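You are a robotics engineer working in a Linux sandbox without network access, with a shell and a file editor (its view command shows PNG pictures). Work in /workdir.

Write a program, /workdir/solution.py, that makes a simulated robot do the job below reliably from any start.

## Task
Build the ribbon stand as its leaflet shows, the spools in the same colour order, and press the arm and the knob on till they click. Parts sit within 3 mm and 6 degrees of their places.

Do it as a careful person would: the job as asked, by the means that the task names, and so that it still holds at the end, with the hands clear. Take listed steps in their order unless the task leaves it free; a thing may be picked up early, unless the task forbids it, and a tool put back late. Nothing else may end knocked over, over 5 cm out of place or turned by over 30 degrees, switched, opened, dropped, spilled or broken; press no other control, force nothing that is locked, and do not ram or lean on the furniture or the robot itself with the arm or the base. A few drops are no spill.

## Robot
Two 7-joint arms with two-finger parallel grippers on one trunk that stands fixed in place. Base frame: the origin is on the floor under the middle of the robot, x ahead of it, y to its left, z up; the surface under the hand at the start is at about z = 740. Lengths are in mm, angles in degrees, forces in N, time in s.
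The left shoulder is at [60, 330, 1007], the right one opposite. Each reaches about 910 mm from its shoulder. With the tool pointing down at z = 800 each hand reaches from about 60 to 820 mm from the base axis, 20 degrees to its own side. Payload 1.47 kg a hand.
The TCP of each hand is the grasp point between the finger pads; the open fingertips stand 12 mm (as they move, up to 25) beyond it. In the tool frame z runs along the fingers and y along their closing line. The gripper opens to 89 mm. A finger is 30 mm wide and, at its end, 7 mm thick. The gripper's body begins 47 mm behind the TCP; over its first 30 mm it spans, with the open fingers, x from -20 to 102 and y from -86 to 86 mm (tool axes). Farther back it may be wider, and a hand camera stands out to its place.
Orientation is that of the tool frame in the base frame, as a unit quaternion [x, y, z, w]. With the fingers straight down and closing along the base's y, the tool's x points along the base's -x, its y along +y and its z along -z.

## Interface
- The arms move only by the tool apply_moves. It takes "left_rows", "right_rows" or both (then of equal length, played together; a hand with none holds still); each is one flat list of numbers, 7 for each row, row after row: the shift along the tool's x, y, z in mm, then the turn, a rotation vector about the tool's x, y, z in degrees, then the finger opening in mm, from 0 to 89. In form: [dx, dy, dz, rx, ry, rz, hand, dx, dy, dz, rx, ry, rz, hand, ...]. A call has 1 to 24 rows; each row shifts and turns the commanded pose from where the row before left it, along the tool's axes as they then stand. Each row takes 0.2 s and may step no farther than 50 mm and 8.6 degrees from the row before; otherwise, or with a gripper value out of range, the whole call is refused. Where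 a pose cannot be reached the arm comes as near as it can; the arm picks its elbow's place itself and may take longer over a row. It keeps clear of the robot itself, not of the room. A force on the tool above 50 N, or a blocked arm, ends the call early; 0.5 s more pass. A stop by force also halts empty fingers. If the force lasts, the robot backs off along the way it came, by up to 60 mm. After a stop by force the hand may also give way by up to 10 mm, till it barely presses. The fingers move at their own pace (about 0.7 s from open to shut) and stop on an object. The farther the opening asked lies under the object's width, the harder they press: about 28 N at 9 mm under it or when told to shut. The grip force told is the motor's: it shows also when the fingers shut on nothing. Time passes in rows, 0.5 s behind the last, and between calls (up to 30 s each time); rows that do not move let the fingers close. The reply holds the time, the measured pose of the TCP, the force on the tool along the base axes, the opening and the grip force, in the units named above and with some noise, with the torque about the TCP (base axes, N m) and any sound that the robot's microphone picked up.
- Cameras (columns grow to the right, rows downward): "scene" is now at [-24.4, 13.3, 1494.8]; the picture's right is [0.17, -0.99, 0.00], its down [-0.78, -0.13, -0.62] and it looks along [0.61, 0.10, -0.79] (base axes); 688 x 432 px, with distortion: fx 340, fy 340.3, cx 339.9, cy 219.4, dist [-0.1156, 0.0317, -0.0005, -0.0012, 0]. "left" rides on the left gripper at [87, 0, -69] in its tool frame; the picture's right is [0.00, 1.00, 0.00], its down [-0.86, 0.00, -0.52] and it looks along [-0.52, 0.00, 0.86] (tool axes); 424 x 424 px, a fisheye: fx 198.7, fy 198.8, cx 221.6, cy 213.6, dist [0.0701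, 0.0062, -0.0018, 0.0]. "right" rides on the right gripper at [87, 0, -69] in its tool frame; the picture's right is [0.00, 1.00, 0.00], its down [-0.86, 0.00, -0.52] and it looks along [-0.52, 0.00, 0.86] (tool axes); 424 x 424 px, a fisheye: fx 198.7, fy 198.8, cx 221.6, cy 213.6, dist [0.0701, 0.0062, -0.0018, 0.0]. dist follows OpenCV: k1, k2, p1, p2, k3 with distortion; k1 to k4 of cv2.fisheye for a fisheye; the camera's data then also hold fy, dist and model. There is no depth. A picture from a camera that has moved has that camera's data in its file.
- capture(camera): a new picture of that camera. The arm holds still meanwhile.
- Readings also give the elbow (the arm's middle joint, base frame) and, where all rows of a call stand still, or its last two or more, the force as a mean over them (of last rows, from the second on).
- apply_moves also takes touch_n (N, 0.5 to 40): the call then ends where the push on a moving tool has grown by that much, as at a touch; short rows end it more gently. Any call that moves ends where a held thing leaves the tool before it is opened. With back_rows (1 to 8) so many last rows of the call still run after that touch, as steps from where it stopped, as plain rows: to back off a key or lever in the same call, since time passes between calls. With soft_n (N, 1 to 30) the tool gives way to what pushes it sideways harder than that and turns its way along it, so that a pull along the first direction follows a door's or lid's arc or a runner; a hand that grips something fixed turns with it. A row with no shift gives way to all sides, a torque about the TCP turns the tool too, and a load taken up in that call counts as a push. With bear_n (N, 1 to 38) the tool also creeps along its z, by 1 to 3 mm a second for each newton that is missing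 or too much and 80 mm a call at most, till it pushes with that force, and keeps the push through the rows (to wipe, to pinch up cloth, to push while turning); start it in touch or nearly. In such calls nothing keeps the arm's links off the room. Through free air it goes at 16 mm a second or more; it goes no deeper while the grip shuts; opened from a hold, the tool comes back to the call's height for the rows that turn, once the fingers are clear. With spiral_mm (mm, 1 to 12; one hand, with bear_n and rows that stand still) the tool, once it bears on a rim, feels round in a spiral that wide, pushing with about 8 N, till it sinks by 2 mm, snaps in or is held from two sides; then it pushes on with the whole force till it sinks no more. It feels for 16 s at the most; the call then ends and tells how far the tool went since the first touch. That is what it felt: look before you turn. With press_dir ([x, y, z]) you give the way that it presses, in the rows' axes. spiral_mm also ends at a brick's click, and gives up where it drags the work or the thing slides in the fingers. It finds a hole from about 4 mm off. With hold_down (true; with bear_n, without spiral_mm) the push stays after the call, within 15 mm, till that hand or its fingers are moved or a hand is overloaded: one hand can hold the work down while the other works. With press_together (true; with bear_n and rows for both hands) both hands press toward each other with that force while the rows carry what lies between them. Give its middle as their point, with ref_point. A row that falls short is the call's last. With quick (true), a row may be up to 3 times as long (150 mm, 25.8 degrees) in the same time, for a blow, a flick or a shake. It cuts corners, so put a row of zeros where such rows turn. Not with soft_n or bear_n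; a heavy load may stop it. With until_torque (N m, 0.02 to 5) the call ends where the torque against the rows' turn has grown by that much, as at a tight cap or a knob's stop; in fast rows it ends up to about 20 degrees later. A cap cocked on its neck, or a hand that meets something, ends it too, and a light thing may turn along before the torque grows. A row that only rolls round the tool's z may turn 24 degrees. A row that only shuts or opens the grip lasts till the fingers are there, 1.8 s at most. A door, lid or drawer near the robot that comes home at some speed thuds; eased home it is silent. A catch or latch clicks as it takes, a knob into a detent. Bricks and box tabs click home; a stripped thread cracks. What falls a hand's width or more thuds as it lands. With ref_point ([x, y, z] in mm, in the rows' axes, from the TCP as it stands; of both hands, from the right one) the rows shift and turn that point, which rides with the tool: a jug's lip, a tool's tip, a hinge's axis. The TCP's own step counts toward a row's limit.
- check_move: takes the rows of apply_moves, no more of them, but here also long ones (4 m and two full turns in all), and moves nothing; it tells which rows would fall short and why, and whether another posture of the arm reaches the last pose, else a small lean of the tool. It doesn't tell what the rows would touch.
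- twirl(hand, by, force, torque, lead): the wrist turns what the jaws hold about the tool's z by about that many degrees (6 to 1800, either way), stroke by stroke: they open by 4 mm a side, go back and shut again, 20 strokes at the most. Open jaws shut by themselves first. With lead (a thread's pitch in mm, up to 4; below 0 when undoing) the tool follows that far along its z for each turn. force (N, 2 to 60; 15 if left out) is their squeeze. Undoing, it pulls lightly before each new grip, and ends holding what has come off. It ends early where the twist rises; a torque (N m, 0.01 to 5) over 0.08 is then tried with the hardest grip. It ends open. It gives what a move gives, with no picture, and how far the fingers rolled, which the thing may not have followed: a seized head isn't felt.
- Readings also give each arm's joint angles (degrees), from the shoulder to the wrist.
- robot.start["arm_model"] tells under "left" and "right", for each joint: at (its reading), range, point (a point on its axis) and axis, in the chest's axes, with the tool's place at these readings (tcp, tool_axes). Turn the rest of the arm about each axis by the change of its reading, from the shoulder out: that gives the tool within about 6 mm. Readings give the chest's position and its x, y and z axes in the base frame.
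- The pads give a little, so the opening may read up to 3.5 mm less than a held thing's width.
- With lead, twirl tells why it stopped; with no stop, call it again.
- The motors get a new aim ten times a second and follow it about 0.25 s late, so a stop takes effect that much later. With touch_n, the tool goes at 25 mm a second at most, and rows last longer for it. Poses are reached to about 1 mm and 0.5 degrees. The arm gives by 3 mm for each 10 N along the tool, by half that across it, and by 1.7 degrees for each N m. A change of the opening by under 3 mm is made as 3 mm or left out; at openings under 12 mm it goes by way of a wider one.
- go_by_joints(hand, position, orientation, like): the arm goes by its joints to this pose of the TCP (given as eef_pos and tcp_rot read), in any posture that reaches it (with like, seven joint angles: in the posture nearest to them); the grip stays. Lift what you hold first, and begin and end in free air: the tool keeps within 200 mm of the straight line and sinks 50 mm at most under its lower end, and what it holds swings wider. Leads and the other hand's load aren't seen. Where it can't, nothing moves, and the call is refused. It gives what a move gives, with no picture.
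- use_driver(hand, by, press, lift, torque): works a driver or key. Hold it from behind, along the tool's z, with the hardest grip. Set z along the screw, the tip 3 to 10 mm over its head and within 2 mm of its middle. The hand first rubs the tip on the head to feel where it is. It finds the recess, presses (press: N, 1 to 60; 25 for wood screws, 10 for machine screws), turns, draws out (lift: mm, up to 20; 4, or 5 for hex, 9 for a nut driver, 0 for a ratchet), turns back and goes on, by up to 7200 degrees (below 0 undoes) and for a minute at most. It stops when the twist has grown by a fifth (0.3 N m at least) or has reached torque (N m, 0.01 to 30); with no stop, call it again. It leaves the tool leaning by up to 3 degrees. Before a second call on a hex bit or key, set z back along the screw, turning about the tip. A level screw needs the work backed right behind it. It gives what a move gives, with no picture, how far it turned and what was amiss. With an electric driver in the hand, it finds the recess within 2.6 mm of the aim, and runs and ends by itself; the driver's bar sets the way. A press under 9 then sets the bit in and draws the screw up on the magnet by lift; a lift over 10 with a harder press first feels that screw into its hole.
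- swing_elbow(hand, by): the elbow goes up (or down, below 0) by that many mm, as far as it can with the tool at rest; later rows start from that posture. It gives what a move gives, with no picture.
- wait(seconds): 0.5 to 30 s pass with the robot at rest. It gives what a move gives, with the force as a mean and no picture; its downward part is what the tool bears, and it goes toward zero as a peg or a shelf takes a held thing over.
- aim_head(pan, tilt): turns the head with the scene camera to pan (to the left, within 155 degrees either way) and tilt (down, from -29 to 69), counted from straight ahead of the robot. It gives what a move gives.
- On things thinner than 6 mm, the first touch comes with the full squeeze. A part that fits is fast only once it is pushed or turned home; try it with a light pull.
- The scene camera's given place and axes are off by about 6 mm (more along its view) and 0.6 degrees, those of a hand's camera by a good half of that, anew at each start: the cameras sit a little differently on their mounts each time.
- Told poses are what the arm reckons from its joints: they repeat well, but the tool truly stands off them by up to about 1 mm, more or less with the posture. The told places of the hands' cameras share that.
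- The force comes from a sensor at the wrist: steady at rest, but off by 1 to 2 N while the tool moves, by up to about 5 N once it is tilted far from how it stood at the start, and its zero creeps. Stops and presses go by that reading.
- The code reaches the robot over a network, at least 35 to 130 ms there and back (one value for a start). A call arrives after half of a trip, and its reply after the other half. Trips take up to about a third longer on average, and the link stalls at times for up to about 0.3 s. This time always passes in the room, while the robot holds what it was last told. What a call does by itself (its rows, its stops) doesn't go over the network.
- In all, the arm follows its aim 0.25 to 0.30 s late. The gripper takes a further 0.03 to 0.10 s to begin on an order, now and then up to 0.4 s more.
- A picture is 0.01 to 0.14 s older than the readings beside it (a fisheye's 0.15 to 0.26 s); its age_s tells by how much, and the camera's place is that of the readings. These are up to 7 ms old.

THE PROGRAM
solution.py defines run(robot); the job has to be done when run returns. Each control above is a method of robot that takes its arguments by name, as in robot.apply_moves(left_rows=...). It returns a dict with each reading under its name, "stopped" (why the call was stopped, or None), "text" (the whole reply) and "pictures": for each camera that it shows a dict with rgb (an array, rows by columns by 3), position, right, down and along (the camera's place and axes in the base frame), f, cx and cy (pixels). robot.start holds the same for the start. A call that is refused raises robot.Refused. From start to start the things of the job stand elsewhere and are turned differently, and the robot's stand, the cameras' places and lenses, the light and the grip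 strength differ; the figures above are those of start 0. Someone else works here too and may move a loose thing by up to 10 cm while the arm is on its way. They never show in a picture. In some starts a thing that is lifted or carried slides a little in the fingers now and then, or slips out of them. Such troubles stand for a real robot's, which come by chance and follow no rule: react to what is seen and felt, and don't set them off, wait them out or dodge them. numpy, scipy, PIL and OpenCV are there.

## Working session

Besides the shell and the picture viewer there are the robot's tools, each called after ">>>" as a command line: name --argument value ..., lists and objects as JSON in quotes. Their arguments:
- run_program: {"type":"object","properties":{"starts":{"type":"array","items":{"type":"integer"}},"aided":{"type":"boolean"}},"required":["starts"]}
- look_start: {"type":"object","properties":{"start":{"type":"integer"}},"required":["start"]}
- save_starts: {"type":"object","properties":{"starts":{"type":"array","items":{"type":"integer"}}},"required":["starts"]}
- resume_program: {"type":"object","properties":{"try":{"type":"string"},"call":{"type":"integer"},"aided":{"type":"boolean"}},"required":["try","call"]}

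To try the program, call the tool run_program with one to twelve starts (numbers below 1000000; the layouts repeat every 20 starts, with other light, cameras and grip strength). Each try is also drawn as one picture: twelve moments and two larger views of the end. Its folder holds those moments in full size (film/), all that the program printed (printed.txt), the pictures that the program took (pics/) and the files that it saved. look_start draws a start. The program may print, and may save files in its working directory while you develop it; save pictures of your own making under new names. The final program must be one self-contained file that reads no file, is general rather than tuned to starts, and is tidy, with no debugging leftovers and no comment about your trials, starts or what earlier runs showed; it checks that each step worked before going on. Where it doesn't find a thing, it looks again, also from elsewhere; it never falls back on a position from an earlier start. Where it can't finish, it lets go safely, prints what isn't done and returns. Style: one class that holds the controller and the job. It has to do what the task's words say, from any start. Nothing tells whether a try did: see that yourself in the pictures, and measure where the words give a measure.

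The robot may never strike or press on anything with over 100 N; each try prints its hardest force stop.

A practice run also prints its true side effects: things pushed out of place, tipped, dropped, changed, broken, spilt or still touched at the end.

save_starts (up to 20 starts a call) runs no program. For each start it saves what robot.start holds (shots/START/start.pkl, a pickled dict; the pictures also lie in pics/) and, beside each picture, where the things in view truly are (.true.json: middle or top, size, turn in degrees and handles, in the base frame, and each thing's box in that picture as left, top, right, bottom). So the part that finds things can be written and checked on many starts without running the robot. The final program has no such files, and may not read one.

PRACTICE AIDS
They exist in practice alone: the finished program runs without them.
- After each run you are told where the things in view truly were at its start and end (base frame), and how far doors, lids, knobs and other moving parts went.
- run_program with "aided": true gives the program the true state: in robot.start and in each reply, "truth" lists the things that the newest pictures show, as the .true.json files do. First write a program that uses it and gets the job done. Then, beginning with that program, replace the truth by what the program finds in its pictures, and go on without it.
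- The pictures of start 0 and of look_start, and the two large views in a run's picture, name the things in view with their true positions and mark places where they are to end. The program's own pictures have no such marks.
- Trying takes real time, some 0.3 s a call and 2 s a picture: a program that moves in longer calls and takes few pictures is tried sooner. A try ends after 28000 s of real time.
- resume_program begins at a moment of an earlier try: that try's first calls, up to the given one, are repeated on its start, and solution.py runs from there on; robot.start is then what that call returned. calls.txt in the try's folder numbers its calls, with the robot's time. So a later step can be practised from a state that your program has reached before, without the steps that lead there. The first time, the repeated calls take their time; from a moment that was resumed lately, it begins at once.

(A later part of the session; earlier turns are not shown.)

```bash
cd /workdir && cat dev/src/c_vision.py dev/src/d_finding.py
```

```text
    # ------------------------------------------------------------------ pictures

    @staticmethod
    def camera_pose(picture):
        axes = np.column_stack([picture["right"], picture["down"], picture["along"]])
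        return pose(Rotation.from_matrix(axes).as_matrix(), picture["position"])

    def make_view(self, picture):
        rgb = np.asarray(picture["rgb"], np.float32)
        fingers = [ConvexHull(body).equations - [0, 0, 0, 0.2] for body in finger_bodies(self.width() + 0.5)]
        return Record(rgb=rgb, smooth=cv2.GaussianBlur(rgb, (0, 0), 0.6), lens=picture, fingers=fingers,
                      tool=self.camera_pose(picture) @ inv(self.told_mount), held=self.held, in_hand=self.in_hand)

    def look(self, place=None):
        """A picture by the left hand at rest, from a tool pose if one is given."""
        if place is not None:
            self.travel(place)
        self.pause()
        return self.make_view(self.robot.capture(camera="left")["pictures"]["left"])

    @staticmethod
    def pixels(lens, points):
        """Fisheye projection of points given in the camera's frame."""
        radius = np.hypot(points[..., 0], points[..., 1]) + 1e-9
        angle = np.arctan2(radius, points[..., 2])
        scale = angle * np.polyval([*np.asarray(lens["dist"])[::-1], 1], np.minimum(angle, 1.5) ** 2) / radius
        return np.stack([lens["f"] * scale * points[..., 0] + lens["cx"],
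                         lens["fy"] * scale * points[..., 1] + lens["cy"]], -1)

    def project(self, view, points):
        return self.pixels(view.lens, apply(inv(view.tool @ self.mount), points))

    @staticmethod
    def sample(image, pixels):
        flat = pixels.reshape(-1, 2).astype(np.float32)
        rows = np.resize(flat, (len(flat) // 1024 + 1, 1024, 2))
        values = cv2.remap(image, rows, None, cv2.INTER_LINEAR, borderMode=cv2.BORDER_REPLICATE)
        return values.reshape(-1, 3)[:len(flat)].reshape(*pixels.shape[:-1], 3)

    def in_sight(self, view, points, blockers=()):
        """Which points show in the picture past the hand and the (solids, pose) blockers."""
        camera = view.tool @ self.mount
        rays = unit(apply(inv(camera), points))
        seen = (rays[:, 2] > 0.55) & (rays[:, 1] < 0.6 * rays[:, 2])
        pixels = self.pixels(view.lens, rays)
        seen &= (pixels > 2).all(1) & (pixels < np.array(view.rgb.shape[1::-1]) - 3).all(1)
        for solids, frame in [(view.fingers, view.tool), *blockers]:
            local = inv(frame)
            seen[seen] = ~behind(solids, apply(local, camera[:3, 3]), apply(local, points[seen]))
        return seen

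    def colours(self, view, points):
        """Colours at those of the points that are in sight."""
        return self.sample(view.smooth, self.project(view, points[self.in_sight(view, points)]))

    def table_white(self, view, centre, radii):
        """The colour of the bare table around a place."""
        colours = self.colours(view, np.vstack([ring(r, self.table) for r in radii]) + [centre[0], centre[1], 0])
        if len(colours) < 8:
            return np.full(3, 170.0)
        return np.median(colours[colours.min(1) >= np.percentile(colours.min(1), 55)], 0) + 1

    @staticmethod
    def tint(colours, white):
        """Hue, saturation and log brightness of colours, relative to a white."""
        red, green, blue = np.moveaxis(np.log(colours / white + 0.05), -1, 0)
        a, b = red - green, (red + green) / 2 - blue
        return np.degrees(np.arctan2(b, a)), np.hypot(a, b), (red + green + blue) / 3

    # ------------------------------------------------------------------ edge fitting

    def match_edges(self, view, shape, frame, reach, blockers):
        """For the visible edge samples of a shape, the picture's edges within `reach` pixels."""
        eye = apply(inv(frame), (view.tool @ self.mount)[:3, 3])
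        rays = unit(eye - shape.points)
        first, second = (rays * shape.first).sum(1), (rays * shape.second).sum(1)
        index = np.flatnonzero((first * second < 0) | (shape.sharp & (np.minimum(first, second) > 0.2)))
        index = index[self.in_sight(view, apply(frame, shape.points[index]), [(shape.solids, frame), *blockers])]
        points = shape.points[index]
        pixels = self.project(view, apply(frame, points))
        along = self.project(view, apply(frame, points + shape.steps[index])) - pixels
        length = np.minimum(norm(along, axis=1), 4.0)
        along = unit(along)
        across = along[:, ::-1] * [1, -1]
        offsets = np.arange(-reach - 1, reach + 1.01, 0.5)
        line = pixels[:, None] + offsets[:, None] * across[:, None]
        profile = sum(self.sample(view.smooth, line + k * along[:, None]) for k in (-1, 0, 1)) / 3
        change = profile[:, 2:] - profile[:, :-2]
        slope = norm(change + 1.5 * (change - change.mean(2, keepdims=True)), axis=2)
        before, middle, after = slope[:, :-2], slope[:, 1:-1], slope[:, 2:]
        contrast = middle / (profile[:, 2:-2].mean(2) + 40)
        strength = contrast ** 2 / (contrast ** 2 + 0.09 ** 2) * ((middle >= before) & (middle > after))
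        merit = strength * contrast ** 0.25 * np.exp(-0.8 * (offsets[2:-2] / reach) ** 2)
        best = (np.arange(len(index)), merit.argmax(1))
        bend = np.minimum(before[best] - 2 * middle[best] + after[best], -1e-3)
        distance = offsets[2:-2][best[1]] + np.clip(0.25 * (before[best] - after[best]) / bend, -0.3, 0.3)
        return Record(points=points, targets=pixels + distance[:, None] * across, across=across,
                      distance=distance, length=length, strength=strength[best])

    def fit(self, views, shape, guess, slack, reaches=(6, 4, 3, 2, 2), pivot=None, in_hand=False, blockers=()):
        """Fits a shape's pose to the pictures; gives the pose and the share of its edges that show.

        `slack` is how far the guess may be off: three shifts and three turns about
        the pivot, in the base's axes or, for a held part, the tool's.
        """
        centre = apply(guess, shape.points.mean(0)) if pivot is None else np.asarray(pivot, float)
        slack = np.asarray(slack, float)

        def placed(x):
            return shift(*(centre + x[:3] * slack[:3])) @ turn(*(x[3:] * slack[3:])) @ shift(*-centre) @ guess

        def in_room(view, x):
            return view.tool @ placed(x) if in_hand else placed(x)

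        def matched(x, reach):
            return [self.match_edges(view, shape, in_room(view, x), reach, [*blockers] + (
                [(MODELS[view.held].solids, view.tool @ view.in_hand)] if view.held and not in_hand else []))
                for view in views]

        def misses(x):
            return np.concatenate([((self.project(view, apply(in_room(view, x), m.points)) - m.targets)
                                    * m.across).sum(1) for view, m in zip(views, matches)])

        x = np.zeros(6)
        for reach in reaches:
            matches = matched(x, reach)
            weight = np.concatenate([m.length * m.strength for m in matches])
            if weight.sum() < 10:
                return guess, 0.0
            x = improve(misses, x, 0.3 * weight, reach / np.array([1, 2, 3, 4, 4]))
        matches = matched(x, 2)
        shown = sum((m.length * m.strength * np.exp(-0.5 * m.distance ** 2)).sum() for m in matches)
        return placed(x), shown / (sum(m.length.sum() for m in matches) + 5)

    def edge_map(self, view, xs, ys, z):
        """Edges of the picture laid on a level plane, as their doubled direction."""
        points = lattice(xs, ys, [z])
        pixels = self.project(view, points).reshape(len(xs), len(ys), 2)
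        image = cv2.GaussianBlur(np.log(self.sample(view.smooth, pixels) + 30), (0, 0), 0.7)
        image += 1.5 * (image - image.mean(2, keepdims=True))
        dx, dy = np.gradient(image, axis=(0, 1))
        doubled = ((dx + 1j * dy) ** 2).sum(2) / ((dx ** 2 + dy ** 2).sum(2) + 0.07 ** 2)
        seen = self.in_sight(view, points) & (self.leaflet_height(points) <= 0)
        return (doubled * seen.reshape(doubled.shape)).astype(np.complex64)

    def sweep(self, view, shape, lying, centre, radius, headings, count):
        """The poses on the table at which a shape's top view best fits the picture."""
        points, steps = apply(lying, shape.points), shape.steps @ lying[:3, :3].T
        rays = unit(apply(inv(lying), [0, 0, 2000]) - shape.points)
        first, second = (rays * shape.first).sum(1), (rays * shape.second).sum(1)
        use = (first * second < 0) | (shape.sharp & (np.minimum(first, second) > 0.2))
        use &= ~behind(shape.solids, apply(inv(lying), [0, 0, 2000]), shape.points)
        run = np.cumsum(norm(steps[:, :2], axis=1) * use)
        index = np.searchsorted(run, (np.arange(70) + 0.5) / 70 * run[-1])
        spots = points[index, 0] + 1j * points[index, 1]
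        normals = -np.exp(2j * np.arctan2(steps[index, 1], steps[index, 0]))
        levels = 4 * np.round(points[index, 2] / 4 + 0.01)
        cell, size = 2.0, int(radius) + 1
        border = int(np.abs(spots).max() / cell) + 2
        span = (np.arange(size + 2 * border) - border - (size - 1) / 2) * cell
        maps = {z: self.edge_map(view, centre[0] + span, centre[1] + span, self.table + z) for z in set(levels)}
        scores = np.zeros((len(headings), size, size), np.float32)
        for score, heading in zip(scores, headings):
            spin = np.exp(1j * np.radians(heading))
            for spot, normal, z in zip(spots * spin / cell, normals * spin ** 2, levels):
                i, j = border + round(spot.real), border + round(spot.imag)
                score += (maps[z][i:i + size, j:j + size] * np.complex64(normal.conjugate())).real / len(spots)
        peaks = np.argwhere((scores == ndimage.maximum_filter(scores, (7, 7, 7), mode="wrap")) & (scores > 0.15))
        peaks = sorted(peaks, key=lambda peak: -scores[tuple(peak)])[:count]
        return [shift(centre[0] + span[border + i], centre[1] + span[border + j], self.table)
                @ turn(0, 0, headings[k]) @ lying for k, i, j in peaks]

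    # ------------------------------------------------------------------ finding things

    def leaflet_height(self, points):
        """How high the leaflets stand over the table at these places; below 0 beside them."""
        if self.leaflet is None:
            return np.full(len(points), -1.0)
        x, y, _ = apply(inv(self.leaflet), points).T
        x = x + np.clip(-0.1 * (y + 60), 0, 30)
        return np.where(y < LEAFLET_LEFT, np.minimum(x / np.tan(np.radians(LEAFLET_LEAN)), LEAFLET_TOP), -1.0)

    def calibrate(self, views, names):
        """Refines the camera's place on the hand from parts seen in several attitudes."""
        starts = [shift(0, 0, -self.table) @ self.parts[name] for name in names]
        slack = np.r_[4, 4, 4, 0.4, 0.4, 0.4, 0.2, np.full(3 * len(names), 10.0)]
        table = self.table

        def adopt(x):
            x = x * slack
            self.mount = self.told_mount @ shift(*x[:3]) @ turn(*x[3:6])
            self.table = table + x[6]
            for name, start, (dx, dy, spin) in zip(names, starts, x[7:].reshape(-1, 3)):
                self.parts[name] = shift(dx, dy, self.table) @ start @ turn(0, 0, spin * (name not in HUES))

        def misses(x):
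            adopt(x)
            return np.concatenate([((self.project(view, apply(self.parts[name], m.points)) - m.targets)
                                    * m.across).sum(1) for view, name, m in matches])

        matches = []
        for view, name in product(views, names):
            frame, support = self.fit([view], MODELS[name], self.parts[name], [6, 6, 5, 0.3, 0.3, 2], (9, 6, 4, 3, 2))
            if support > 0.6:
                matches.append((view, name, self.match_edges(view, MODELS[name], frame, 2, [])))
        x = np.zeros(len(slack))
        for _ in range(3):
            x = improve(misses, x, 0.05 * np.concatenate([m.length * m.strength for *_, m in matches]), (8, 2, 1, 0.6))
        adopt(x)

    def read_leaflet(self, views):
        """Finds the leaflet by its "from above" panel and reads the spools' order off it."""
        places = lattice(np.arange(450, 950, 5), np.arange(-250, 300, 3), [self.table])
        stripes = apply(PANEL_ON_LEAFLET, lattice(STRIPES, (-10, 0, 10), [0]))
        border = apply(PANEL_ON_LEAFLET, lattice((-50, -15, 20, 55), (-26, 26), [0]))
        paper = apply(PANEL_ON_LEAFLET, np.vstack([lattice((-76, 76), (-20, 20), [0]), lattice((25, 55), [42], [0])]))

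        def reading(view, feet):
            def at(points):
                return self.sample(view.smooth, self.project(view, feet[:, None] + points))

            white = np.median(at(paper), 1, keepdims=True) + 1
            hue, saturation, _ = self.tint(at(stripes).reshape(-1, 5, 3, 3).mean(2), white)
            match = np.exp(-(wrap(hue[..., None] - list(HUES.values())) / 40) ** 2)
            dark = (self.tint(at(border), white)[2] < -0.5).mean(1) * self.in_sight(view, feet + stripes[7])
            return match * (np.minimum(saturation / 0.2, 1) * dark[:, None])[..., None]

        foot = places[sum(reading(view, places).max(1).prod(1) for view in views).argmax()]
        match = sum(reading(view, foot[None])[0] for view in views)
        slots, colours = linear_sum_assignment(-match)
        panel, support = self.fit(views, PANEL, shift(*foot) @ PANEL_ON_LEAFLET, (8, 8, 0.1, 0.1, 0.1, 4))
        if support < 0.4 or match[slots, colours].min() < 0.25:
            raise RuntimeError("the leaflet cannot be read")
        self.leaflet = panel @ inv(PANEL_ON_LEAFLET)
        self.order = [list(HUES)[k] for k in colours]

    def likeness(self, name, views, frame):
        """The share of a part's patch that shows the part's colour."""
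        patch, (low, high), palest, brightest = PATCHES[name]
        patch = apply(frame, patch)
        verdicts = []
        for view in views:
            hue, saturation, light = self.tint(self.colours(view, patch),
                                               self.table_white(view, patch.mean(0), (36, 50, 70, 100)))
            verdicts += [*(((hue - low) % 360 < high - low) & (saturation > palest) & (light < brightest))]
        return sum(verdicts) / (len(verdicts) + 2)

    def middle(self, name, frame=None):
        return apply(self.parts[name] if frame is None else frame, MODELS[name].middle)

    def taken(self, name, frame):
        """Whether another known part is where this one would be."""
        point = self.middle(name, frame)
        return any((planes @ inv(place) @ [*point, 1]).max() < 5 for other, place in self.parts.items()
                   if other != name and (name, other) != ("arm", "rest") for planes in MODELS[other].solids)

    def search(self, name, views, centre=None, radius=260, tumbled=False):
        """The pose of a loose part in the pictures, or None; without a centre, all across the table."""
        guesses = []
        for lying, period in LYING[name][:None if tumbled else 1]:
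            shape = ARM_WITH_REST if lying is ARM_ON_REST else MODELS[name]
            for view in views:
                around = (self.leaflet[0, 3] - 140, view.tool[1, 3]) if centre is None else centre
                count = 14 if period == 1 else 4
                guesses += [(shape, frame)
                            for frame in self.sweep(view, shape, lying, around, radius, range(0, period, 5), count)]
        best, top = None, 0.4
        for shape, guess in guesses:
            if not self.taken(name, guess) and self.likeness(name, views, guess) > 0.4:
                frame, support = self.fit(views, shape, guess, ON_TABLE, (5, 3, 2, 2))
                support *= min(1, 0.3 + self.likeness(name, views, frame))
                if support > top:
                    best, top = frame, support
        return best

    def note(self, name, frame):
        """Records where a part is; an arm that lies on its rest also tells where that is."""
        self.parts[name] = frame
        rest = frame @ inv(ARM_ON_REST)
        if name == "arm" and abs(rest[2, 3] - self.table) < 3 and rest[2, 2] > 0.99:
            self.parts["rest"] = rest

    def map_table(self, views):
        """Maps the bare table, and the heights of the leaflets, the clutter and the chair at the corner."""
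        bare = np.zeros(MAP_SIZE, bool)
        leaflets = self.leaflet_height(self.cells).reshape(MAP_SIZE)
        for view in views:
            image = self.sample(view.smooth, self.project(view, self.cells)).reshape(*MAP_SIZE, 3)
            hue, saturation, light = self.tint(image, self.table_white(view, self.middle("upright"), (70, 110, 150)))
            plain = np.hypot(*np.gradient(cv2.GaussianBlur(light, (0, 0), 0.8))) < 0.055
            plain &= (light > -1.0) & ((saturation < 0.2) | (np.abs(wrap(hue - 235)) < 40) & (saturation < 0.5))
            bare |= plain & self.in_sight(view, self.cells).reshape(MAP_SIZE) & (leaflets <= 0)
        x, y = self.cells[:, :2].T.reshape(2, *MAP_SIZE)
        near = x < self.leaflet[0, 3]
        labels = ndimage.label(ndimage.binary_opening(bare & near, iterations=2))[0]
        known = self.widen(sum(self.footprint(apply(frame, np.vstack(MODELS[name].bodies)))
                               for name, frame in self.parts.items()), 18) > 0
        top = self.footprint(self.cells[labels.ravel() == 1 + np.bincount(labels[known], minlength=2)[1:].argmax()])
        front = np.median(np.where(top, x, np.inf).min(0)[top.any(0)]) - 3
        left = np.median(np.where(top, y, -np.inf).max(1)[top.any(1)]) + 3
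        top = (x > front + 9) & (y < left - 9) & (y > y[top].min()) & (self.widen(leaflets, 9) <= 0)
        clutter = ndimage.binary_opening(top & near & ~bare & ~known, iterations=3)
        chair = (x < front - 55) & (y > left - 120)
        self.bare = top & ~clutter & near
        self.surroundings = np.maximum.reduce(
            [leaflets, CLUTTER_HEIGHT * clutter, CHAIR_HEIGHT * chair]).astype(np.float32)

    def vantage(self, point, heading, tilt, distance):
        """An easy tool pose near this attitude from which the camera sees a point past what the hand holds."""
        options = list(product(range(-60, 61, 15), (-10, 0, 10), (0, 40, 90)))
        sight = unit([0, -0.45 if self.held else -0.1, 1])
        tools = [tool_pose(point, heading + a, tilt + b, apply(self.mount, sight * (distance + c)))
                 for a, b, c in options]
        costs = self.cost(tools, self.hand_points(self.width(), self.held, self.in_hand), self.obstacles())
        return tools[np.argmin(costs + (np.abs(options) / [60, 30, 150]).sum(1))]

    def survey(self, again):
        """Reads the leaflet, finds the parts, calibrates the camera and maps the table."""
        self.travel(PARKED, "right")
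        self.parts, self.mount = {}, self.told_mount
        places = [shift(70 * (again % 3), -40 * (again % 2), 15 * again) @ place for place in LOOKOUTS]
        views = [self.look(place) for place in places]
        self.read_leaflet(views)
        for name in ("plinth", "upright", *HUES, "arm", "knob"):
            frame = self.search(name, views)
            if frame is None and len(views) == len(places):
                views += [self.look(tool_pose((400, y, 1030), -60, 10)) for y in (100, 330)]
                frame = self.search(name, views)
            if frame is None:
                raise RuntimeError(f"the {name} is not in sight")
            self.note(name, frame)
        self.map_table(views)
        centre = np.mean([self.middle(name) for name in ("upright", *HUES)], 0)
        views += [self.look(self.vantage(centre, heading, tilt, 210))
                  for heading, tilt in ((80, 35), (60, -5), (-100, 45))]
        self.calibrate(views, ["plinth", "upright", *HUES])
        for name, shape in (("arm", ARM_WITH_REST), ("knob", MODELS["knob"])):
            self.note(name, self.fit(views, shape, self.parts[name], ON_TABLE)[0])
        self.read_leaflet(views[:3])
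        self.map_table(views)
```

```bash
cd /workdir && cat dev/src/e_handling.py dev/src/f_job.py
```

```text
    # ------------------------------------------------------------------ picking and placing

    def grasp(self, name, frame, side, tilt, along=0.0):
        """The grasp of a part at a pose; `side` is the camera's heading, counted from the part's length."""
        axis_level = abs(frame[2, 2]) < 0.7
        if name == "plinth":
            heading, width, spare = bearing(frame[:3, 0]), 18.5, 13
        elif name == "upright":
            heading, width, spare = bearing(frame[:3, 0]), 22 if axis_level else 44, 18
        else:
            heading, width, spare = bearing(frame[:3, 2]) * axis_level, {"arm": 12, "knob": 26}.get(name, 56), 18
        point = apply(frame @ shift(along, 0, 0), GRIP_POINTS[name])
        bottom = apply(frame, np.vstack(MODELS[name].bodies))[:, 2].min()
        point[2] = max(point[2] - 13, 2.5 + (bottom if bottom > self.table + 15 else self.table))
        corner = (-15 * np.sign(tilt), 0, fingertip(width))
        tool = tool_pose(point, heading + side, tilt, corner if abs(tilt) > 35 else (0, 0, corner[2] - 7))
        tool[2, 3] += point[2] - apply(tool, corner)[2]
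        in_hand = inv(tool) @ frame
        if name not in ("plinth", "upright"):
            in_hand = in_hand @ turn(0, 0, bearing(-in_hand[2, :2]) * (abs(in_hand[2, 2]) < 0.99))
        return Record(tool=tool, in_hand=in_hand, width=width, opening=width + spare, choice=(side, tilt, along))

    def grasps(self, name, frame, choices, maps):
        """Those of the chosen grasps that the hand can take, the best first."""
        options = [self.grasp(name, frame, *choice) for choice in choices]
        if options:
            points = self.hand_points(options[0].opening)
            costs = sum(self.cost([shift(0, 0, rise) @ option.tool for option in options], points, maps)
                        for rise in (0, HOVER))
            for option, cost in zip(options, costs):
                option.cost = cost
        return sorted((option for option in options if option.cost < 100), key=lambda option: option.cost)

    @staticmethod
    def fitting_choices(name, frame):
        """The grasps with which a part that lies so can go onto the stand."""
        if name == "upright":
            return [(0, -15, 30), (0, -22, 30), (180, 58, 36), (180, 45, 36)]
        if name == "arm":
            return [(0, -20), (0, -5)]
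        return list(product(range(-180, 180, 10), [49])) if frame[2, 2] > 0.7 else []

    @staticmethod
    def moving_choices(name, frame):
        """The grasps with which a part can be set down elsewhere."""
        if name == "plinth":
            return list(product((-90, 90), (0, 15)))
        if name == "upright" or abs(frame[2, 2]) < 0.7:
            return list(product((0, 180), (-15, 0, 15, 30, 45)))
        return list(product(range(-180, 180, 15), (-20, 0, 25)))

    def pick(self, name, choose):
        """Picks a part up with the grasp that `choose` gives for it, looking at it again on the way."""
        for _ in range(6):
            grasp = choose()
            self.grip(grasp.opening)
            view = self.look(shift(0, 0, HOVER) @ grasp.tool)
            if self.relocate(name, view) > 5:
                continue
            tool = self.grasp(name, self.parts[name], *grasp.choice).tool
            self.settle(shift(0, 0, 32) @ tool)
            if self.slide(shift(0, 0, 1) @ tool, touch_n=5.0):
                self.settle(tool)
                frame, support = self.fit([self.look()], MODELS[name], self.parts[name], (2, 2, 0.3, 0.1, 0.1, 1))
                if support > 0.35 and norm(self.middle(name, frame) - self.middle(name)) < 4:
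                    self.grip(0.0)
                    self.pause()
                    if -4 < self.width() - grasp.width < 2:
                        self.take(name, frame)
                        return grasp
                    self.grip(grasp.opening)
            self.slide(shift(0, 0, HOVER) @ tool)
        raise RuntimeError(f"the {name} could not be picked up")

    def take(self, name, frame):
        """Records a part as held, squared up between the shut fingers."""
        in_hand = inv(self.tool()) @ frame
        centre = apply(in_hand, GRIP_POINTS[name]) * [1, 0, 1]
        if name not in ("plinth", "upright"):
            up = -in_hand[2, :2] if abs(in_hand[2, 2]) < 0.99 else in_hand[0, :2]
            in_hand = in_hand @ turn(0, 0, bearing(up))
        across = in_hand[:3, np.abs(in_hand[1, :3]).argmax()]
        rotation = turn(*np.degrees(np.cross(across * np.sign(across[1]), (0, 1, 0)))) @ pose(in_hand[:3, :3])
        self.held, self.held_width = name, self.width()
        self.in_hand = shift(*centre) @ rotation @ shift(*np.negative(GRIP_POINTS[name]))
        self.in_hand = self.fit([self.look()], MODELS[name], self.in_hand, (1, 0.4, 1, 0.3, 0.3, 0.3),
                                (3, 2, 2), centre, in_hand=True)[0]

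    def relocate(self, name, view):
        """Finds a part again in a close picture; gives how far it is from where it was."""
        before = self.parts[name]
        on_rest = name == "arm" and "rest" in self.parts and norm(self.parts["rest"] @ ARM_ON_REST - before) < 3
        frame, support = self.fit([view], ARM_WITH_REST if on_rest else MODELS[name], before, ON_TABLE)
        if support < 0.6 or self.likeness(name, [view], frame) < 0.6:
            frame = self.search(name, [view], self.middle(name), 130)
        if frame is None:
            del self.parts[name]
            raise RuntimeError(f"the {name} is no longer where it was")
        self.note(name, frame)
        return norm(apply(frame, GRIP_POINTS[name]) - apply(before, GRIP_POINTS[name])) + between(
            *(f[:3, 0 if name in ("plinth", "upright") else 2] for f in (frame, before)))

    def measure_held(self, views):
        """Measures how the held part sits in the fingers now."""
        name, pivot = self.held, (0, 0, fingertip(self.width()) - 10)
        slack = (4, 0.4, 4, 0.5, 4, 0.5)
        fits = [self.fit(views, MODELS[name], self.in_hand, slack, reaches, pivot, in_hand=True)
                for reaches in ((3, 2, 2), (12, 9, 6, 4, 3, 2, 2))]
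        self.in_hand = fits[int(fits[1][1] > fits[0][1] + 0.03)][0]

    def let_go(self, retreat):
        name, self.held = self.held, None
        self.parts[name] = self.tool() @ self.in_hand
        self.grip(min(89.0, self.held_width + 13))
        self.advance(retreat)

    def set_down(self, frame):
        """Carries the held part to a pose on the table and leaves it there."""
        tool = frame @ inv(self.in_hand)
        self.travel(shift(0, 0, 14) @ tool)
        self.settle(shift(0, 0, 14) @ tool)
        self.slide(shift(0, 0, 0.3) @ tool, touch_n=7.0)
        self.let_go(UP * 45)

    def spots(self, name, frames, maps):
        """Those of the poses at which a part would lie free on the bare table, each with its gap."""
        frames = np.array(frames)
        points = MODELS[name].skin @ frames[:, :3, :3].transpose(0, 2, 1) + frames[:, None, :3, 3]
        points[..., 2] = self.table + 1
        on_table = self.bare[self.cell_of(points)].all(1)
        gaps = self.gap(points[on_table], maps + 99 * (maps > 0))
        return frames[on_table][gaps >= 6], gaps[gaps >= 6]

    def move_part(self, name, targets):
        """Moves a part to the best of the (cost, pose) pairs that `targets` gives and one grasp can serve."""
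        def choose():
            maps = self.obstacles(ignore=(name, "rest") if name == "arm" else [name])
            costs, frames = zip(*sorted(targets(), key=lambda pair: pair[0])[:80], (100, self.parts[name]))
            best = Record(cost=100)
            for grasp in self.grasps(name, self.parts[name], self.moving_choices(name, self.parts[name]), maps):
                tools = np.array(frames) @ inv(self.parts[name]) @ grasp.tool
                totals = grasp.cost + np.array(costs) + self.cost(tools, self.hand_points(grasp.opening), maps)
                if totals.min() < best.cost:
                    best, grasp.cost, grasp.goal = grasp, totals.min(), tools[totals.argmin()]
            if best.cost >= 100:
                raise RuntimeError(f"there is no way to move the {name}")
            return best

        goal = self.pick(name, choose).goal
        self.advance(UP * 14, step=7.0)
        self.set_down(goal @ self.in_hand)

    # ------------------------------------------------------------------ the stand

    def seat(self, name, plinth=None):
        """Where a part belongs: on the stand as last measured, or on a plinth at a given pose."""
        if name == "upright":
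            return (self.parts["plinth"] if plinth is None else plinth) @ UPRIGHT_ON_PLINTH
        base = self.parts["upright" if name == "arm" else "arm"] if plinth is None else plinth @ UPRIGHT_ON_PLINTH
        if name in HUES:
            return base @ shift(0, 0, FIRST_SPOOL + SPOOL_PITCH * self.order.index(name))
        return base @ shift(0, 0, SHOULDER * (name == "knob"))

    def stroke(self, name):
        """How far a part goes from first meeting the stand to its seat."""
        if name in HUES:
            return TIP - FIRST_SPOOL - SPOOL_PITCH * self.order.index(name)
        return TENON if name == "arm" else TIP - SHOULDER

    def fitting_tool(self, name, in_hand, short, aside=(0, 0), plinth=None):
        """The tool pose that holds a part so far short of its seat, and so far off its line."""
        return self.seat(name, plinth) @ shift(*aside, short) @ inv(in_hand)

    @staticmethod
    def brace_tool(upright):
        """The right hand's pose with its fingertips at the upright's back, behind the hole."""
        return tool_pose(apply(upright, (2, 0, -22.3)), bearing(upright[:3, 2]), 60, (15, 0, fingertip(BRACE_OPENING)))

    def brace(self):
        """Sets the right hand's fingertips behind the upright; tells whether the hand had to move."""
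        goal, axis = self.brace_tool(self.parts["upright"]), self.parts["upright"][:3, 2]
        miss = goal[:3, 3] - self.tool("right")[:3, 3]
        if self.braced and norm(miss) < 4 and miss @ axis < 1.5:
            return False
        if not self.braced or norm(miss) > 20:
            self.unbrace()
            self.grip(BRACE_OPENING, "right")
            self.travel(shift(*(-25 * axis)) @ goal, "right")
            self.braced = True
            self.settle(shift(*(-6 * axis)) @ goal, "right")
        self.slide(goal, "right", step=2.0)
        return True

    def unbrace(self):
        if self.braced:
            self.advance(-30 * self.tool("right")[:3, 2], "right")
            self.braced = False
            self.travel(PARKED, "right")

    def measure_stand(self, views):
        """Measures the stand as far as it is built; gives the share of its edges that show."""
        def refit(names, slack, pivot, reaches):
            shape = joined(*[(MODELS[name], self.parts[name]) for name in names])
            others = [(MODELS[name].solids, self.parts[name]) for name in self.done if name not in names]
            change, support = self.fit(views, shape, np.eye(4), slack, reaches, pivot, blockers=others)
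            for name in names:
                self.parts[name] = change @ self.parts[name]
            return support

        support = refit(self.done, (6, 6, 0.3, 0.1, 0.1, 3), None, (12, 8, 5, 3, 2))
        if "upright" in self.done:
            refit(["plinth"], (2, 2, 0.3, 0.1, 0.1, 1), None, (4, 3, 2))
            support = refit(self.done[1:], (1, 1, 0.5, 1.5, 1.5, 1.5), apply(self.parts["upright"], (-78, 0, -11)),
                            (8, 5, 3, 2, 2))
        return support

    # ------------------------------------------------------------------ the job

    def site_costs(self, plinths):
        """How easily both hands can build on a plinth at each of these poses."""
        maps, plinths = self.obstacles(ignore=("plinth", "upright")), np.asarray(plinths)
        spool = self.grasp("red", shift(0, 0, self.table), 0, 49)
        arm = self.grasp("arm", shift(0, 0, self.table) @ ARM_ON_REST, 0, -20)
        upright = self.grasp("upright", shift(0, 0, self.table + 22), 0, -15, 30)

        def cost(tool, opening, hand="left"):
            return self.cost(plinths @ tool, self.hand_points(opening), maps, hand)

        def held(name, grasp, short):
            return cost(self.fitting_tool(name, grasp.in_hand, short, plinth=np.eye(4)), grasp.opening)

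        brace = self.brace_tool(UPRIGHT_ON_PLINTH)
        return (held(self.order[0], spool, 0) + held(self.order[0], spool, 140) + held("arm", arm, 0)
                + held("upright", upright, 0) + cost(shift(-25, 0, 0) @ brace, BRACE_OPENING, "right"))

    def sites(self):
        """Places for the plinth with the arm pointing to the left hand, each with its cost."""
        here = self.parts["plinth"]
        frames = [shift(*(here[:3, 3] + offset)) @ heading for heading in (turn(0, 0, a) for a in range(60, 125, 10))
                  for offset in lattice(range(-150, 61, 10), range(-120, 121, 15), [0])]
        frames, gaps = self.spots("plinth", frames, self.obstacles(ignore=["plinth"]))
        if not len(frames):
            return []
        return zip(self.site_costs(frames) + 20 / gaps + norm(frames[:, :3, 3] - here[:3, 3], axis=1) / 400, frames)

    def place_plinth(self):
        """Leaves the plinth where both hands can work on it, or moves it to such a place."""
        for _ in range(3):
            best = min((cost for cost, _ in self.sites()), default=99)
            if self.site_costs([self.parts["plinth"]])[0] < min(best + 0.5, 99):
                return
            self.move_part("plinth", self.sites)
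            self.relocate("plinth", self.look(self.vantage(self.middle("plinth"), 0, 25, 220)))
        raise RuntimeError("the plinth does not stand where it can be built on")

    def fitting_grasps(self, name, frame, maps):
        """The grasps of a part at a pose that also serve to fit it, the best first."""
        options = self.grasps(name, frame, self.fitting_choices(name, frame), maps)
        if name == "upright":
            for option in options:
                tool = self.fitting_tool(name, option.in_hand, 0)
                option.cost += self.cost([tool], self.hand_points(option.opening), maps)[0]
        if name == "arm":
            for option in options:
                option.cost += option.choice[1] > -20
        return sorted((option for option in options if option.cost < EASY), key=lambda option: option.cost)

    def fetch(self, name):
        """Picks a part up for fitting; one that lies badly for that is first set down anew."""
        def maps():
            return self.obstacles(ignore=(name, "rest") if name == "arm" else [name])

        def choose():
            options = self.fitting_grasps(name, self.parts[name], maps())
            if not options:
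                raise RuntimeError(f"the {name} lies badly")
            return options[0]

        def better_places():
            middle, around = self.middle(name), self.obstacles(ignore=[name])
            turned = [shift(*middle) @ turn(0, 0, spin) @ shift(*-middle) @ self.parts[name]
                      for spin in (range(0, 360, 20) if name in ("upright", "arm") else [0])]
            offsets = lattice(range(-240, 241, 30), range(-240, 241, 30), [0])
            frames, gaps = self.spots(name, [shift(*offset) @ frame for offset in offsets for frame in turned], around)
            costs = norm(frames[:, :3] @ [*MODELS[name].middle, 1] - middle, axis=1) / 150 + 15 / gaps
            for k in np.argsort(costs)[:250]:
                for option in self.fitting_grasps(name, frames[k], around)[:1]:
                    yield costs[k] + option.cost, frames[k]

        if not self.fitting_grasps(name, self.parts[name], maps()):
            self.unbrace()
        if not self.fitting_grasps(name, self.parts[name], maps()):
            self.move_part(name, better_places)
        self.pick(name, choose)
        self.advance(UP * 35, step=12.0)

    def line_up(self, name, aside):
        """Measures the stand and the held part, and brings the part into line just before the stand."""
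        short = self.stroke(name)
        for _ in range(3):
            views = [self.look(self.fitting_tool(name, self.in_hand, short + 22, (rise, 0))) for rise in (90, 45)]
            if self.measure_stand(views) < 0.4:
                raise RuntimeError("the stand is not as it was")
            if not self.brace():
                break
        self.measure_held(views[-1:])
        self.slide(self.fitting_tool(name, self.in_hand, short + 18, aside))
        self.settle(self.fitting_tool(name, self.in_hand, short + 8, aside))
        self.settle(self.fitting_tool(name, self.in_hand, short + 2.5, aside))

    def feed(self, name, aside, stops):
        """Pushes the held part on in short steps; tells whether it passed the stops without being blocked."""
        self.pause()
        at_rest, axis = self.force(), self.seat(name)[:3, 2]
        for short in stops:
            self.slide(self.fitting_tool(name, self.in_hand, short, aside), step=2.0)
            if (self.force() - at_rest) @ axis > BLOCKED:
                return False
        return True

    def engage(self, name, depth):
        """Starts the held part on the stand by a depth, trying beside the measured line where it is blocked."""
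        stroke = self.stroke(name)
        for aside in TRIALS:
            self.line_up(name, aside)
            if self.feed(name, aside, np.linspace(stroke, stroke - depth, round(depth / 2.7) + 1)):
                return aside
            self.slide(self.fitting_tool(name, self.in_hand, stroke + 20, aside), step=4.0)
        raise RuntimeError(f"the {name} does not go on")

    def press(self, limit):
        """Both hands close in along the arm until it clicks or the push reaches a limit; then they ease off."""
        axis = self.parts["upright"][:3, 2]
        self.pause()
        at_rest, brace = self.force(), self.tool("right")

        def squeeze(left, right, count):
            self.play({hand: [shift(*(axis * way * t)) @ self.tool(hand) for t in np.linspace(0, 1, count + 1)]
                       for hand, way in (("left", -left), ("right", right))})

        push, given = 0.0, np.zeros(2)
        while not self.clicked and push < limit and given[0] < 12 + limit:
            step = np.array([1.5, 1.2 * (push > 4)])
            squeeze(*step, 1)
            push = (self.force() - at_rest) @ axis
            given += step
        for _ in range(25):
            if (self.force() - at_rest) @ axis < 1.5:
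                break
            step = np.array([1.5, min(1.2, given[1])])
            squeeze(*-step, 1)
            given -= step
        self.slide(brace, "right", step=2.0)

    def fit_upright(self):
        """Dips one corner of the foot into the socket, snugs it into the socket's corner and stands it up."""
        def tool(inward, height, lean):
            corner = shift(-88, 22, -22)
            return (self.seat("upright") @ shift(SOCKET + height, -inward, inward) @ corner
                    @ turn(0, 11 * lean, 6 * lean) @ inv(corner) @ inv(self.in_hand))

        for _ in range(4):
            socket = apply(self.seat("upright"), (-68, 0, -11))
            view = self.look(self.vantage(socket, tool_angles(tool(0, 0, 0))[0], 45, 190))
            if self.measure_stand([view]) < 0.4:
                raise RuntimeError("the plinth is not where it was")
            self.measure_held([self.look(tool(3, 30, 1))])
            self.settle(tool(3, 8, 1))
            self.settle(tool(3, 2, 1))
            self.pause()
            at_rest = self.force()
            for stop in ((3, -1, 1), (3, -3, 1), (-2.5, -3, 1), (-2.5, -6, 0.8), (-2.5, -9, 0.5), (-2, -12, 0.1)):
                self.slide(tool(*stop), step=1.0)
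                if (self.force() - at_rest)[2] > 2 * BLOCKED:
                    break
            else:
                self.slide(tool(-2, -SOCKET - 1.5, 0), step=2.0, touch_n=8.0)
                if (inv(self.seat("upright")) @ self.tool() @ self.in_hand)[0, 3] < 3:
                    self.parts["plinth"] = self.parts["plinth"] @ shift(-2, -2, 0)
                    self.let_go(UP * 50)
                    return
            self.advance(UP * 35, step=4.0)
        raise RuntimeError("the upright does not go into the socket")

    def fit_spool(self, name):
        aside = self.engage(name, TIP - SHOULDER + 8)
        if not self.slide(self.fitting_tool(name, self.in_hand, 3, aside), touch_n=6.0):
            raise RuntimeError(f"the {name} spool sticks on the arm")
        self.settle(self.fitting_tool(name, self.in_hand, 0, aside))
        self.let_go(self.seat(name)[:3, 2] * (self.stroke(name) + 20))

    def fit_clicking(self, name):
        """Presses the arm or the knob on: by the grip, and where that is too weak with the shut fingertips."""
        self.clicked = False
        self.engage(name, self.stroke(name) - 3)
        self.press(GRIP_PUSH)
        axis = self.seat(name)[:3, 2]
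        self.let_go(UP * 40 if name == "arm" else axis * 45)
        if not self.clicked:
            end = apply(self.parts[name], (0, 0, np.vstack(MODELS[name].bodies)[:, 2].max()))
            tool = tool_pose(end + 5 * axis, bearing(axis), 0, (-15, 0, fingertip(0) - 10))
            self.grip(0.0)
            self.travel(shift(*(15 * axis)) @ tool)
            self.settle(tool)
            self.press(FIRM_PUSH)
            self.advance(25 * axis)
        if not self.clicked:
            raise RuntimeError(f"the {name} did not click")

    def confirm(self, name):
        """Checks in a picture that a part sits in its place, and measures the stand with it."""
        self.parts[name] = self.seat(name) @ shift(-SPOOL_SAG * (name in HUES), 0, 0)
        self.done.append(name)
        heading = bearing(self.parts["plinth"][:3, 0])
        views = [self.look(self.vantage(self.middle(name), heading - 70, 5, 170))]
        self.measure_stand(views)
        others = [(MODELS[other].solids, self.parts[other]) for other in self.done if other != name]
        frame, support = self.fit(views, MODELS[name], self.parts[name], (3, 3, 1, 2, 2, 2), blockers=others)
        if support < 0.1 or norm(self.middle(name, frame) - self.middle(name)) > 6:
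            self.done.remove(name)
            raise RuntimeError(f"the {name} is not in its place")

    def build(self, name):
        if name == "plinth":
            self.place_plinth()
            self.done.append(name)
            return
        self.fetch(name)
        if name == "upright":
            self.fit_upright()
        elif name in HUES:
            self.fit_spool(name)
        else:
            self.fit_clicking(name)
        self.confirm(name)

    def look_around(self):
        """Finds the stand and the loose parts again from above."""
        views = [self.look(place) for place in LOOKOUTS]
        loose = [name for name in ("plinth", "upright", *HUES, "arm", "knob") if name not in self.done]
        for name in loose:
            self.parts.pop(name, None)
        for name in loose:
            frame = self.search(name, views)
            if frame is None:
                frame = self.search(name, views, tumbled=True)
            if frame is not None:
                self.note(name, frame)

    def recover(self):
        if self.held:
            raise KeyError
        self.unbrace()
        self.grip(89.0)
        self.go_home()
        self.look_around()

    def run(self):
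        self.survey(0)
        for name in ("plinth", "upright", "arm", *self.order, "knob"):
            for attempt in range(3):
                try:
                    if attempt:
                        self.recover()
                    self.build(name)
                    break
                except RuntimeError as trouble:
                    print(trouble)
            else:
                break
        self.unbrace()
        self.go_home()


def run(robot):
    RibbonStand(robot).run()
```

```bash
cd /workdir && ls runs | tail -30 && ls runs/016_start0 && cat dev/off.py dev/replay.py dev/mkexp.py dev/ed.py dev/show.py dev/L dev/exp.py; nproc
```

```text
003_start1
004_start1
005_start1
006_start1
007_start1
008_start1
009_start1
010_start1
011_start1
012_start1
013_start0
013_start11
013_start12
013_start15
013_start16
013_start17
013_start4
013_start7
014_start3
015_start0
015_start1
015_start11
015_start12
015_start2
015_start7
016_start0
016_start11
016_start12
016_start2
017_start11
calls.txt
film
film.png
log.txt
pics
printed.txt
rec.pkl
solution.py
import sys,glob,pickle,time,os; sys.path.insert(0,'/workdir/dev'); os.chdir('/workdir')
import util
src=''.join(open(f).read() for f in sorted(glob.glob('dev/src/*.py')))
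open('/tmp/core.py','w').write(src)
exec(compile(src,'/tmp/core.py','exec'))
def P(f): return pickle.load(open(f,'rb'))
def mk(s): return RibbonStand(Record(start=P(f'shots/{s}/start.pkl')))
def vw(v,f):
    r=P(f)
    if 'state' in r: v.state=r['state']
    x=v.make_view(r['pictures']['left']); x.truth=r.get('truth'); return x
def overlay(v,view,items,k=3,crop=None):
    im=cv2.resize(view.rgb.astype(np.uint8),None,fx=k,fy=k,interpolation=cv2.INTER_CUBIC); allp=[]
    for shape,T in items:
        m=v.match_edges(view,shape,T,2,[])
        for p,d,s in zip(v.project(view,apply(T,m.points)),m.distance,m.strength):
            q=((p+.5)*k-.5).round().astype(int); allp.append(q)
            cv2.circle(im,tuple(q),0,(0,255,0) if abs(d)<.8 and s>.4 else (255,0,0),-1)
    if crop and allp:
        c=np.clip(np.mean(allp,0).astype(int)-crop//2,0,424*k-crop); im=im[c[1]:c[1]+crop,c[0]:c[0]+crop]
    return im
def pv(v,f,w=88.9):
    v.state=dict(v.state,left_width=w); return v.make_view(util.load(f))
def pics(run): return sorted(glob.glob(f'runs/{run}/pics/*_left.png'),key=lambda f:int(os.path.basename(f).split('_')[0]))[1:]
"""replay.py RUN START: re-runs that try's own solution.py on its recording; saves snapshots of vision calls to /tmp/snap/RUN_START.pkl"""
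import sys,glob,pickle,os,copy,numpy as np
from PIL import Image
def recording(run,start):
    d=f'/workdir/runs/{int(run):03d}_start{start}/'
    st,calls=pickle.load(open(d+'rec.pkl','rb')); return d,st,calls
class Fake:
    class Refused(Exception): pass
    def __init__(s,d,st,calls):
        s.start=st; s.calls=list(calls); s.pics=sorted(glob.glob(d+'pics/*_left.png'),key=lambda f:int(os.path.basename(f).split('_')[0]))[1:]
    def __getattr__(s,name):
        def f(**kw):
            n,k,r=s.calls.pop(0); assert n==name,(n,name)
            if isinstance(r,str): raise s.Refused(r)
            if n=='capture': r['pictures']['left']['rgb']=np.array(Image.open(s.pics.pop(0)).convert('RGB'))
            return r
        return f
def snaps(run,start):
    out=f'/tmp/snap/{run}_{start}.pkl'
    if os.path.exists(out): return pickle.load(open(out,'rb'))
    d,st,calls=recording(run,start); G={'_REPLAY':True}; exec(compile(open(d+'solution.py').read(),d+'solution.py','exec'),G)
    S=[]
    def before(n):
        def f(self,*a,**k):
            S.append(dict(what=n,n=G['_R'][0].n,args=a,kw=k,truth=G['_R'][0].truth,vars={x:copy.copy(y) if x not in('surroundings','bare') else y for x,y in vars(self).items() if x not in('robot','cells')})); return S[-1]
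        return f
    for n in ('measure_stand','measure_held','relocate','calibrate','search','map_table','read_leaflet'):
        G['_wrap'](n,before(n),lambda self,r,c,*a,**k:c.update(result=r,after=dict(self.parts),in_hand=self.in_hand,mount=self.mount))
    G['run'](Fake(d,st,calls)); os.makedirs('/tmp/snap',exist_ok=True); pickle.dump(S,open(out,'wb')); return S
"""mkexp.py RUN START N: solution.py = src + debug + state of the snapshot at call N + dev/exp.py (defines experiment(job))"""
import sys,glob,pickle,zlib,base64; sys.path.insert(0,'/workdir/dev')
from replay import snaps
run,start,n=map(int,sys.argv[1:4])
s=[x for x in snaps(run,start) if x['n']==n][-1]; v=dict(s['vars'],parts=s['after'],in_hand=s['in_hand'])
src=''.join(open(f).read() for f in sorted(glob.glob('/workdir/dev/src/*.py'))+['/workdir/dev/debug.py','/workdir/dev/exp.py'])
src+=f'''
import zlib as _z, base64 as _64
def _go(self):
    vars(self).update(_pickle.loads(_z.decompress(_64.b64decode({base64.b64encode(zlib.compress(pickle.dumps(v)))!r})))); self.pause(); experiment(self)
RibbonStand._run=RibbonStand.run; RibbonStand.run=_go
_run0=run
def run(robot):
    robot.start=dict(_pickle.loads(_64.b64decode({base64.b64encode(pickle.dumps(pickle.load(open(f'/workdir/runs/{run:03d}_start{start}/rec.pkl','rb'))[0]))!r})))
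    _run0(robot)
'''
open('/workdir/solution.py','w').write(src)
import glob
def _file(key): return glob.glob(f'/workdir/dev/src/{key}_*.py')[0] if len(key)==1 else key
def sub(key,old,new):
    p=_file(key); s=open(p).read(); assert s.count(old)==1,(s.count(old),old); open(p,'w').write(s.replace(old,new))
def method(key,name,new):
    """replace a method (with its decorator) by new text; empty text removes it"""
    import re
    p=_file(key); s=open(p).read()
    m=re.search(r'(    @staticmethod\n)?    def '+name+r'\(.*?\n(?=\n    def |\n    @|\n    # ---|\n\ndef |\Z)',s,re.S); assert m,name
    open(p,'w').write(s[:m.start()]+new.lstrip('\n')+s[m.end()+(0 if new else 1):])
import sys,glob; sys.path.insert(0,'/workdir/dev')
from util import *
ims=[]
for n in sys.argv[1:]:
    if '_' in n: d=f"/workdir/runs/{int(n.split('_')[0]):03d}_start{n.split('_')[1]}/"; continue
    if n[0]=='f': im=np.array(Image.open(sorted(glob.glob(d+'film/*'))[int(n[1:])]).convert('RGB'))[:340,60:484].copy()
    else: im=load(glob.glob(d+f'pics/{int(n):03d}_*.png')[0])['rgb'][:340].copy()
    cv2.putText(im,n,(3,16),0,0.55,(255,255,0),1); ims.append(im)
grid(ims,min(len(ims),3),'/workdir/v/a.png')
#!/bin/bash
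# L run start [grep-pattern]
f=$(printf "/workdir/runs/%03d_start%s/log.txt" $1 $2)
grep -E "${3:-.}" $f | sed 's/, /,/g; s/\.0\b//g; s/  */ /g' | cut -c1-${W:-210}
def experiment(s):
    def tool(a,b,h,ly=0,lz=0):
        c=shift(-88,22*np.sign(lz),-22 if ly else -11)
        return s.seat("upright")@shift(SOCKET+h,b,a)@c@turn(0,ly,lz)@inv(c)@inv(s.in_hand)
    def foot(): return (apply(inv(s.seat('upright'))@s.tool()@s.in_hand,(-88,0,-11))-(-68,0,-11)).round(1)
    s.slide(tool(0,0,12)); print(s.state['left_elbow'],s.state['left_joint angles'])
    s.take_in(s.robot.swing_elbow(hand='left',by=150)); print(s.state['left_elbow'],s.state['left_joint angles'],foot(),s.state['time_s'],s.state['text'][:150])
    for a,b in [(0,0),(.8,0),(-.8,0),(0,.8),(0,-.8),(1.5,0),(-1.5,0),(0,1.5),(0,-1.5),(2.2,0),(-2.2,0),(0,2.2),(0,-2.2),(0,0)]:
        s.settle(tool(a,b,5)); s.settle(tool(a,b,2)); f0=s.force(); p0=foot()
        s.slide(tool(a,b,-1),step=1.); p1=foot(); s.slide(tool(a,b,-4),step=1.)
        print(a,b,p0,p1,foot(),(s.force()-f0).round(1))
        s.advance(UP*9,step=3.)
    print(s.state['left_elbow'])
2
```

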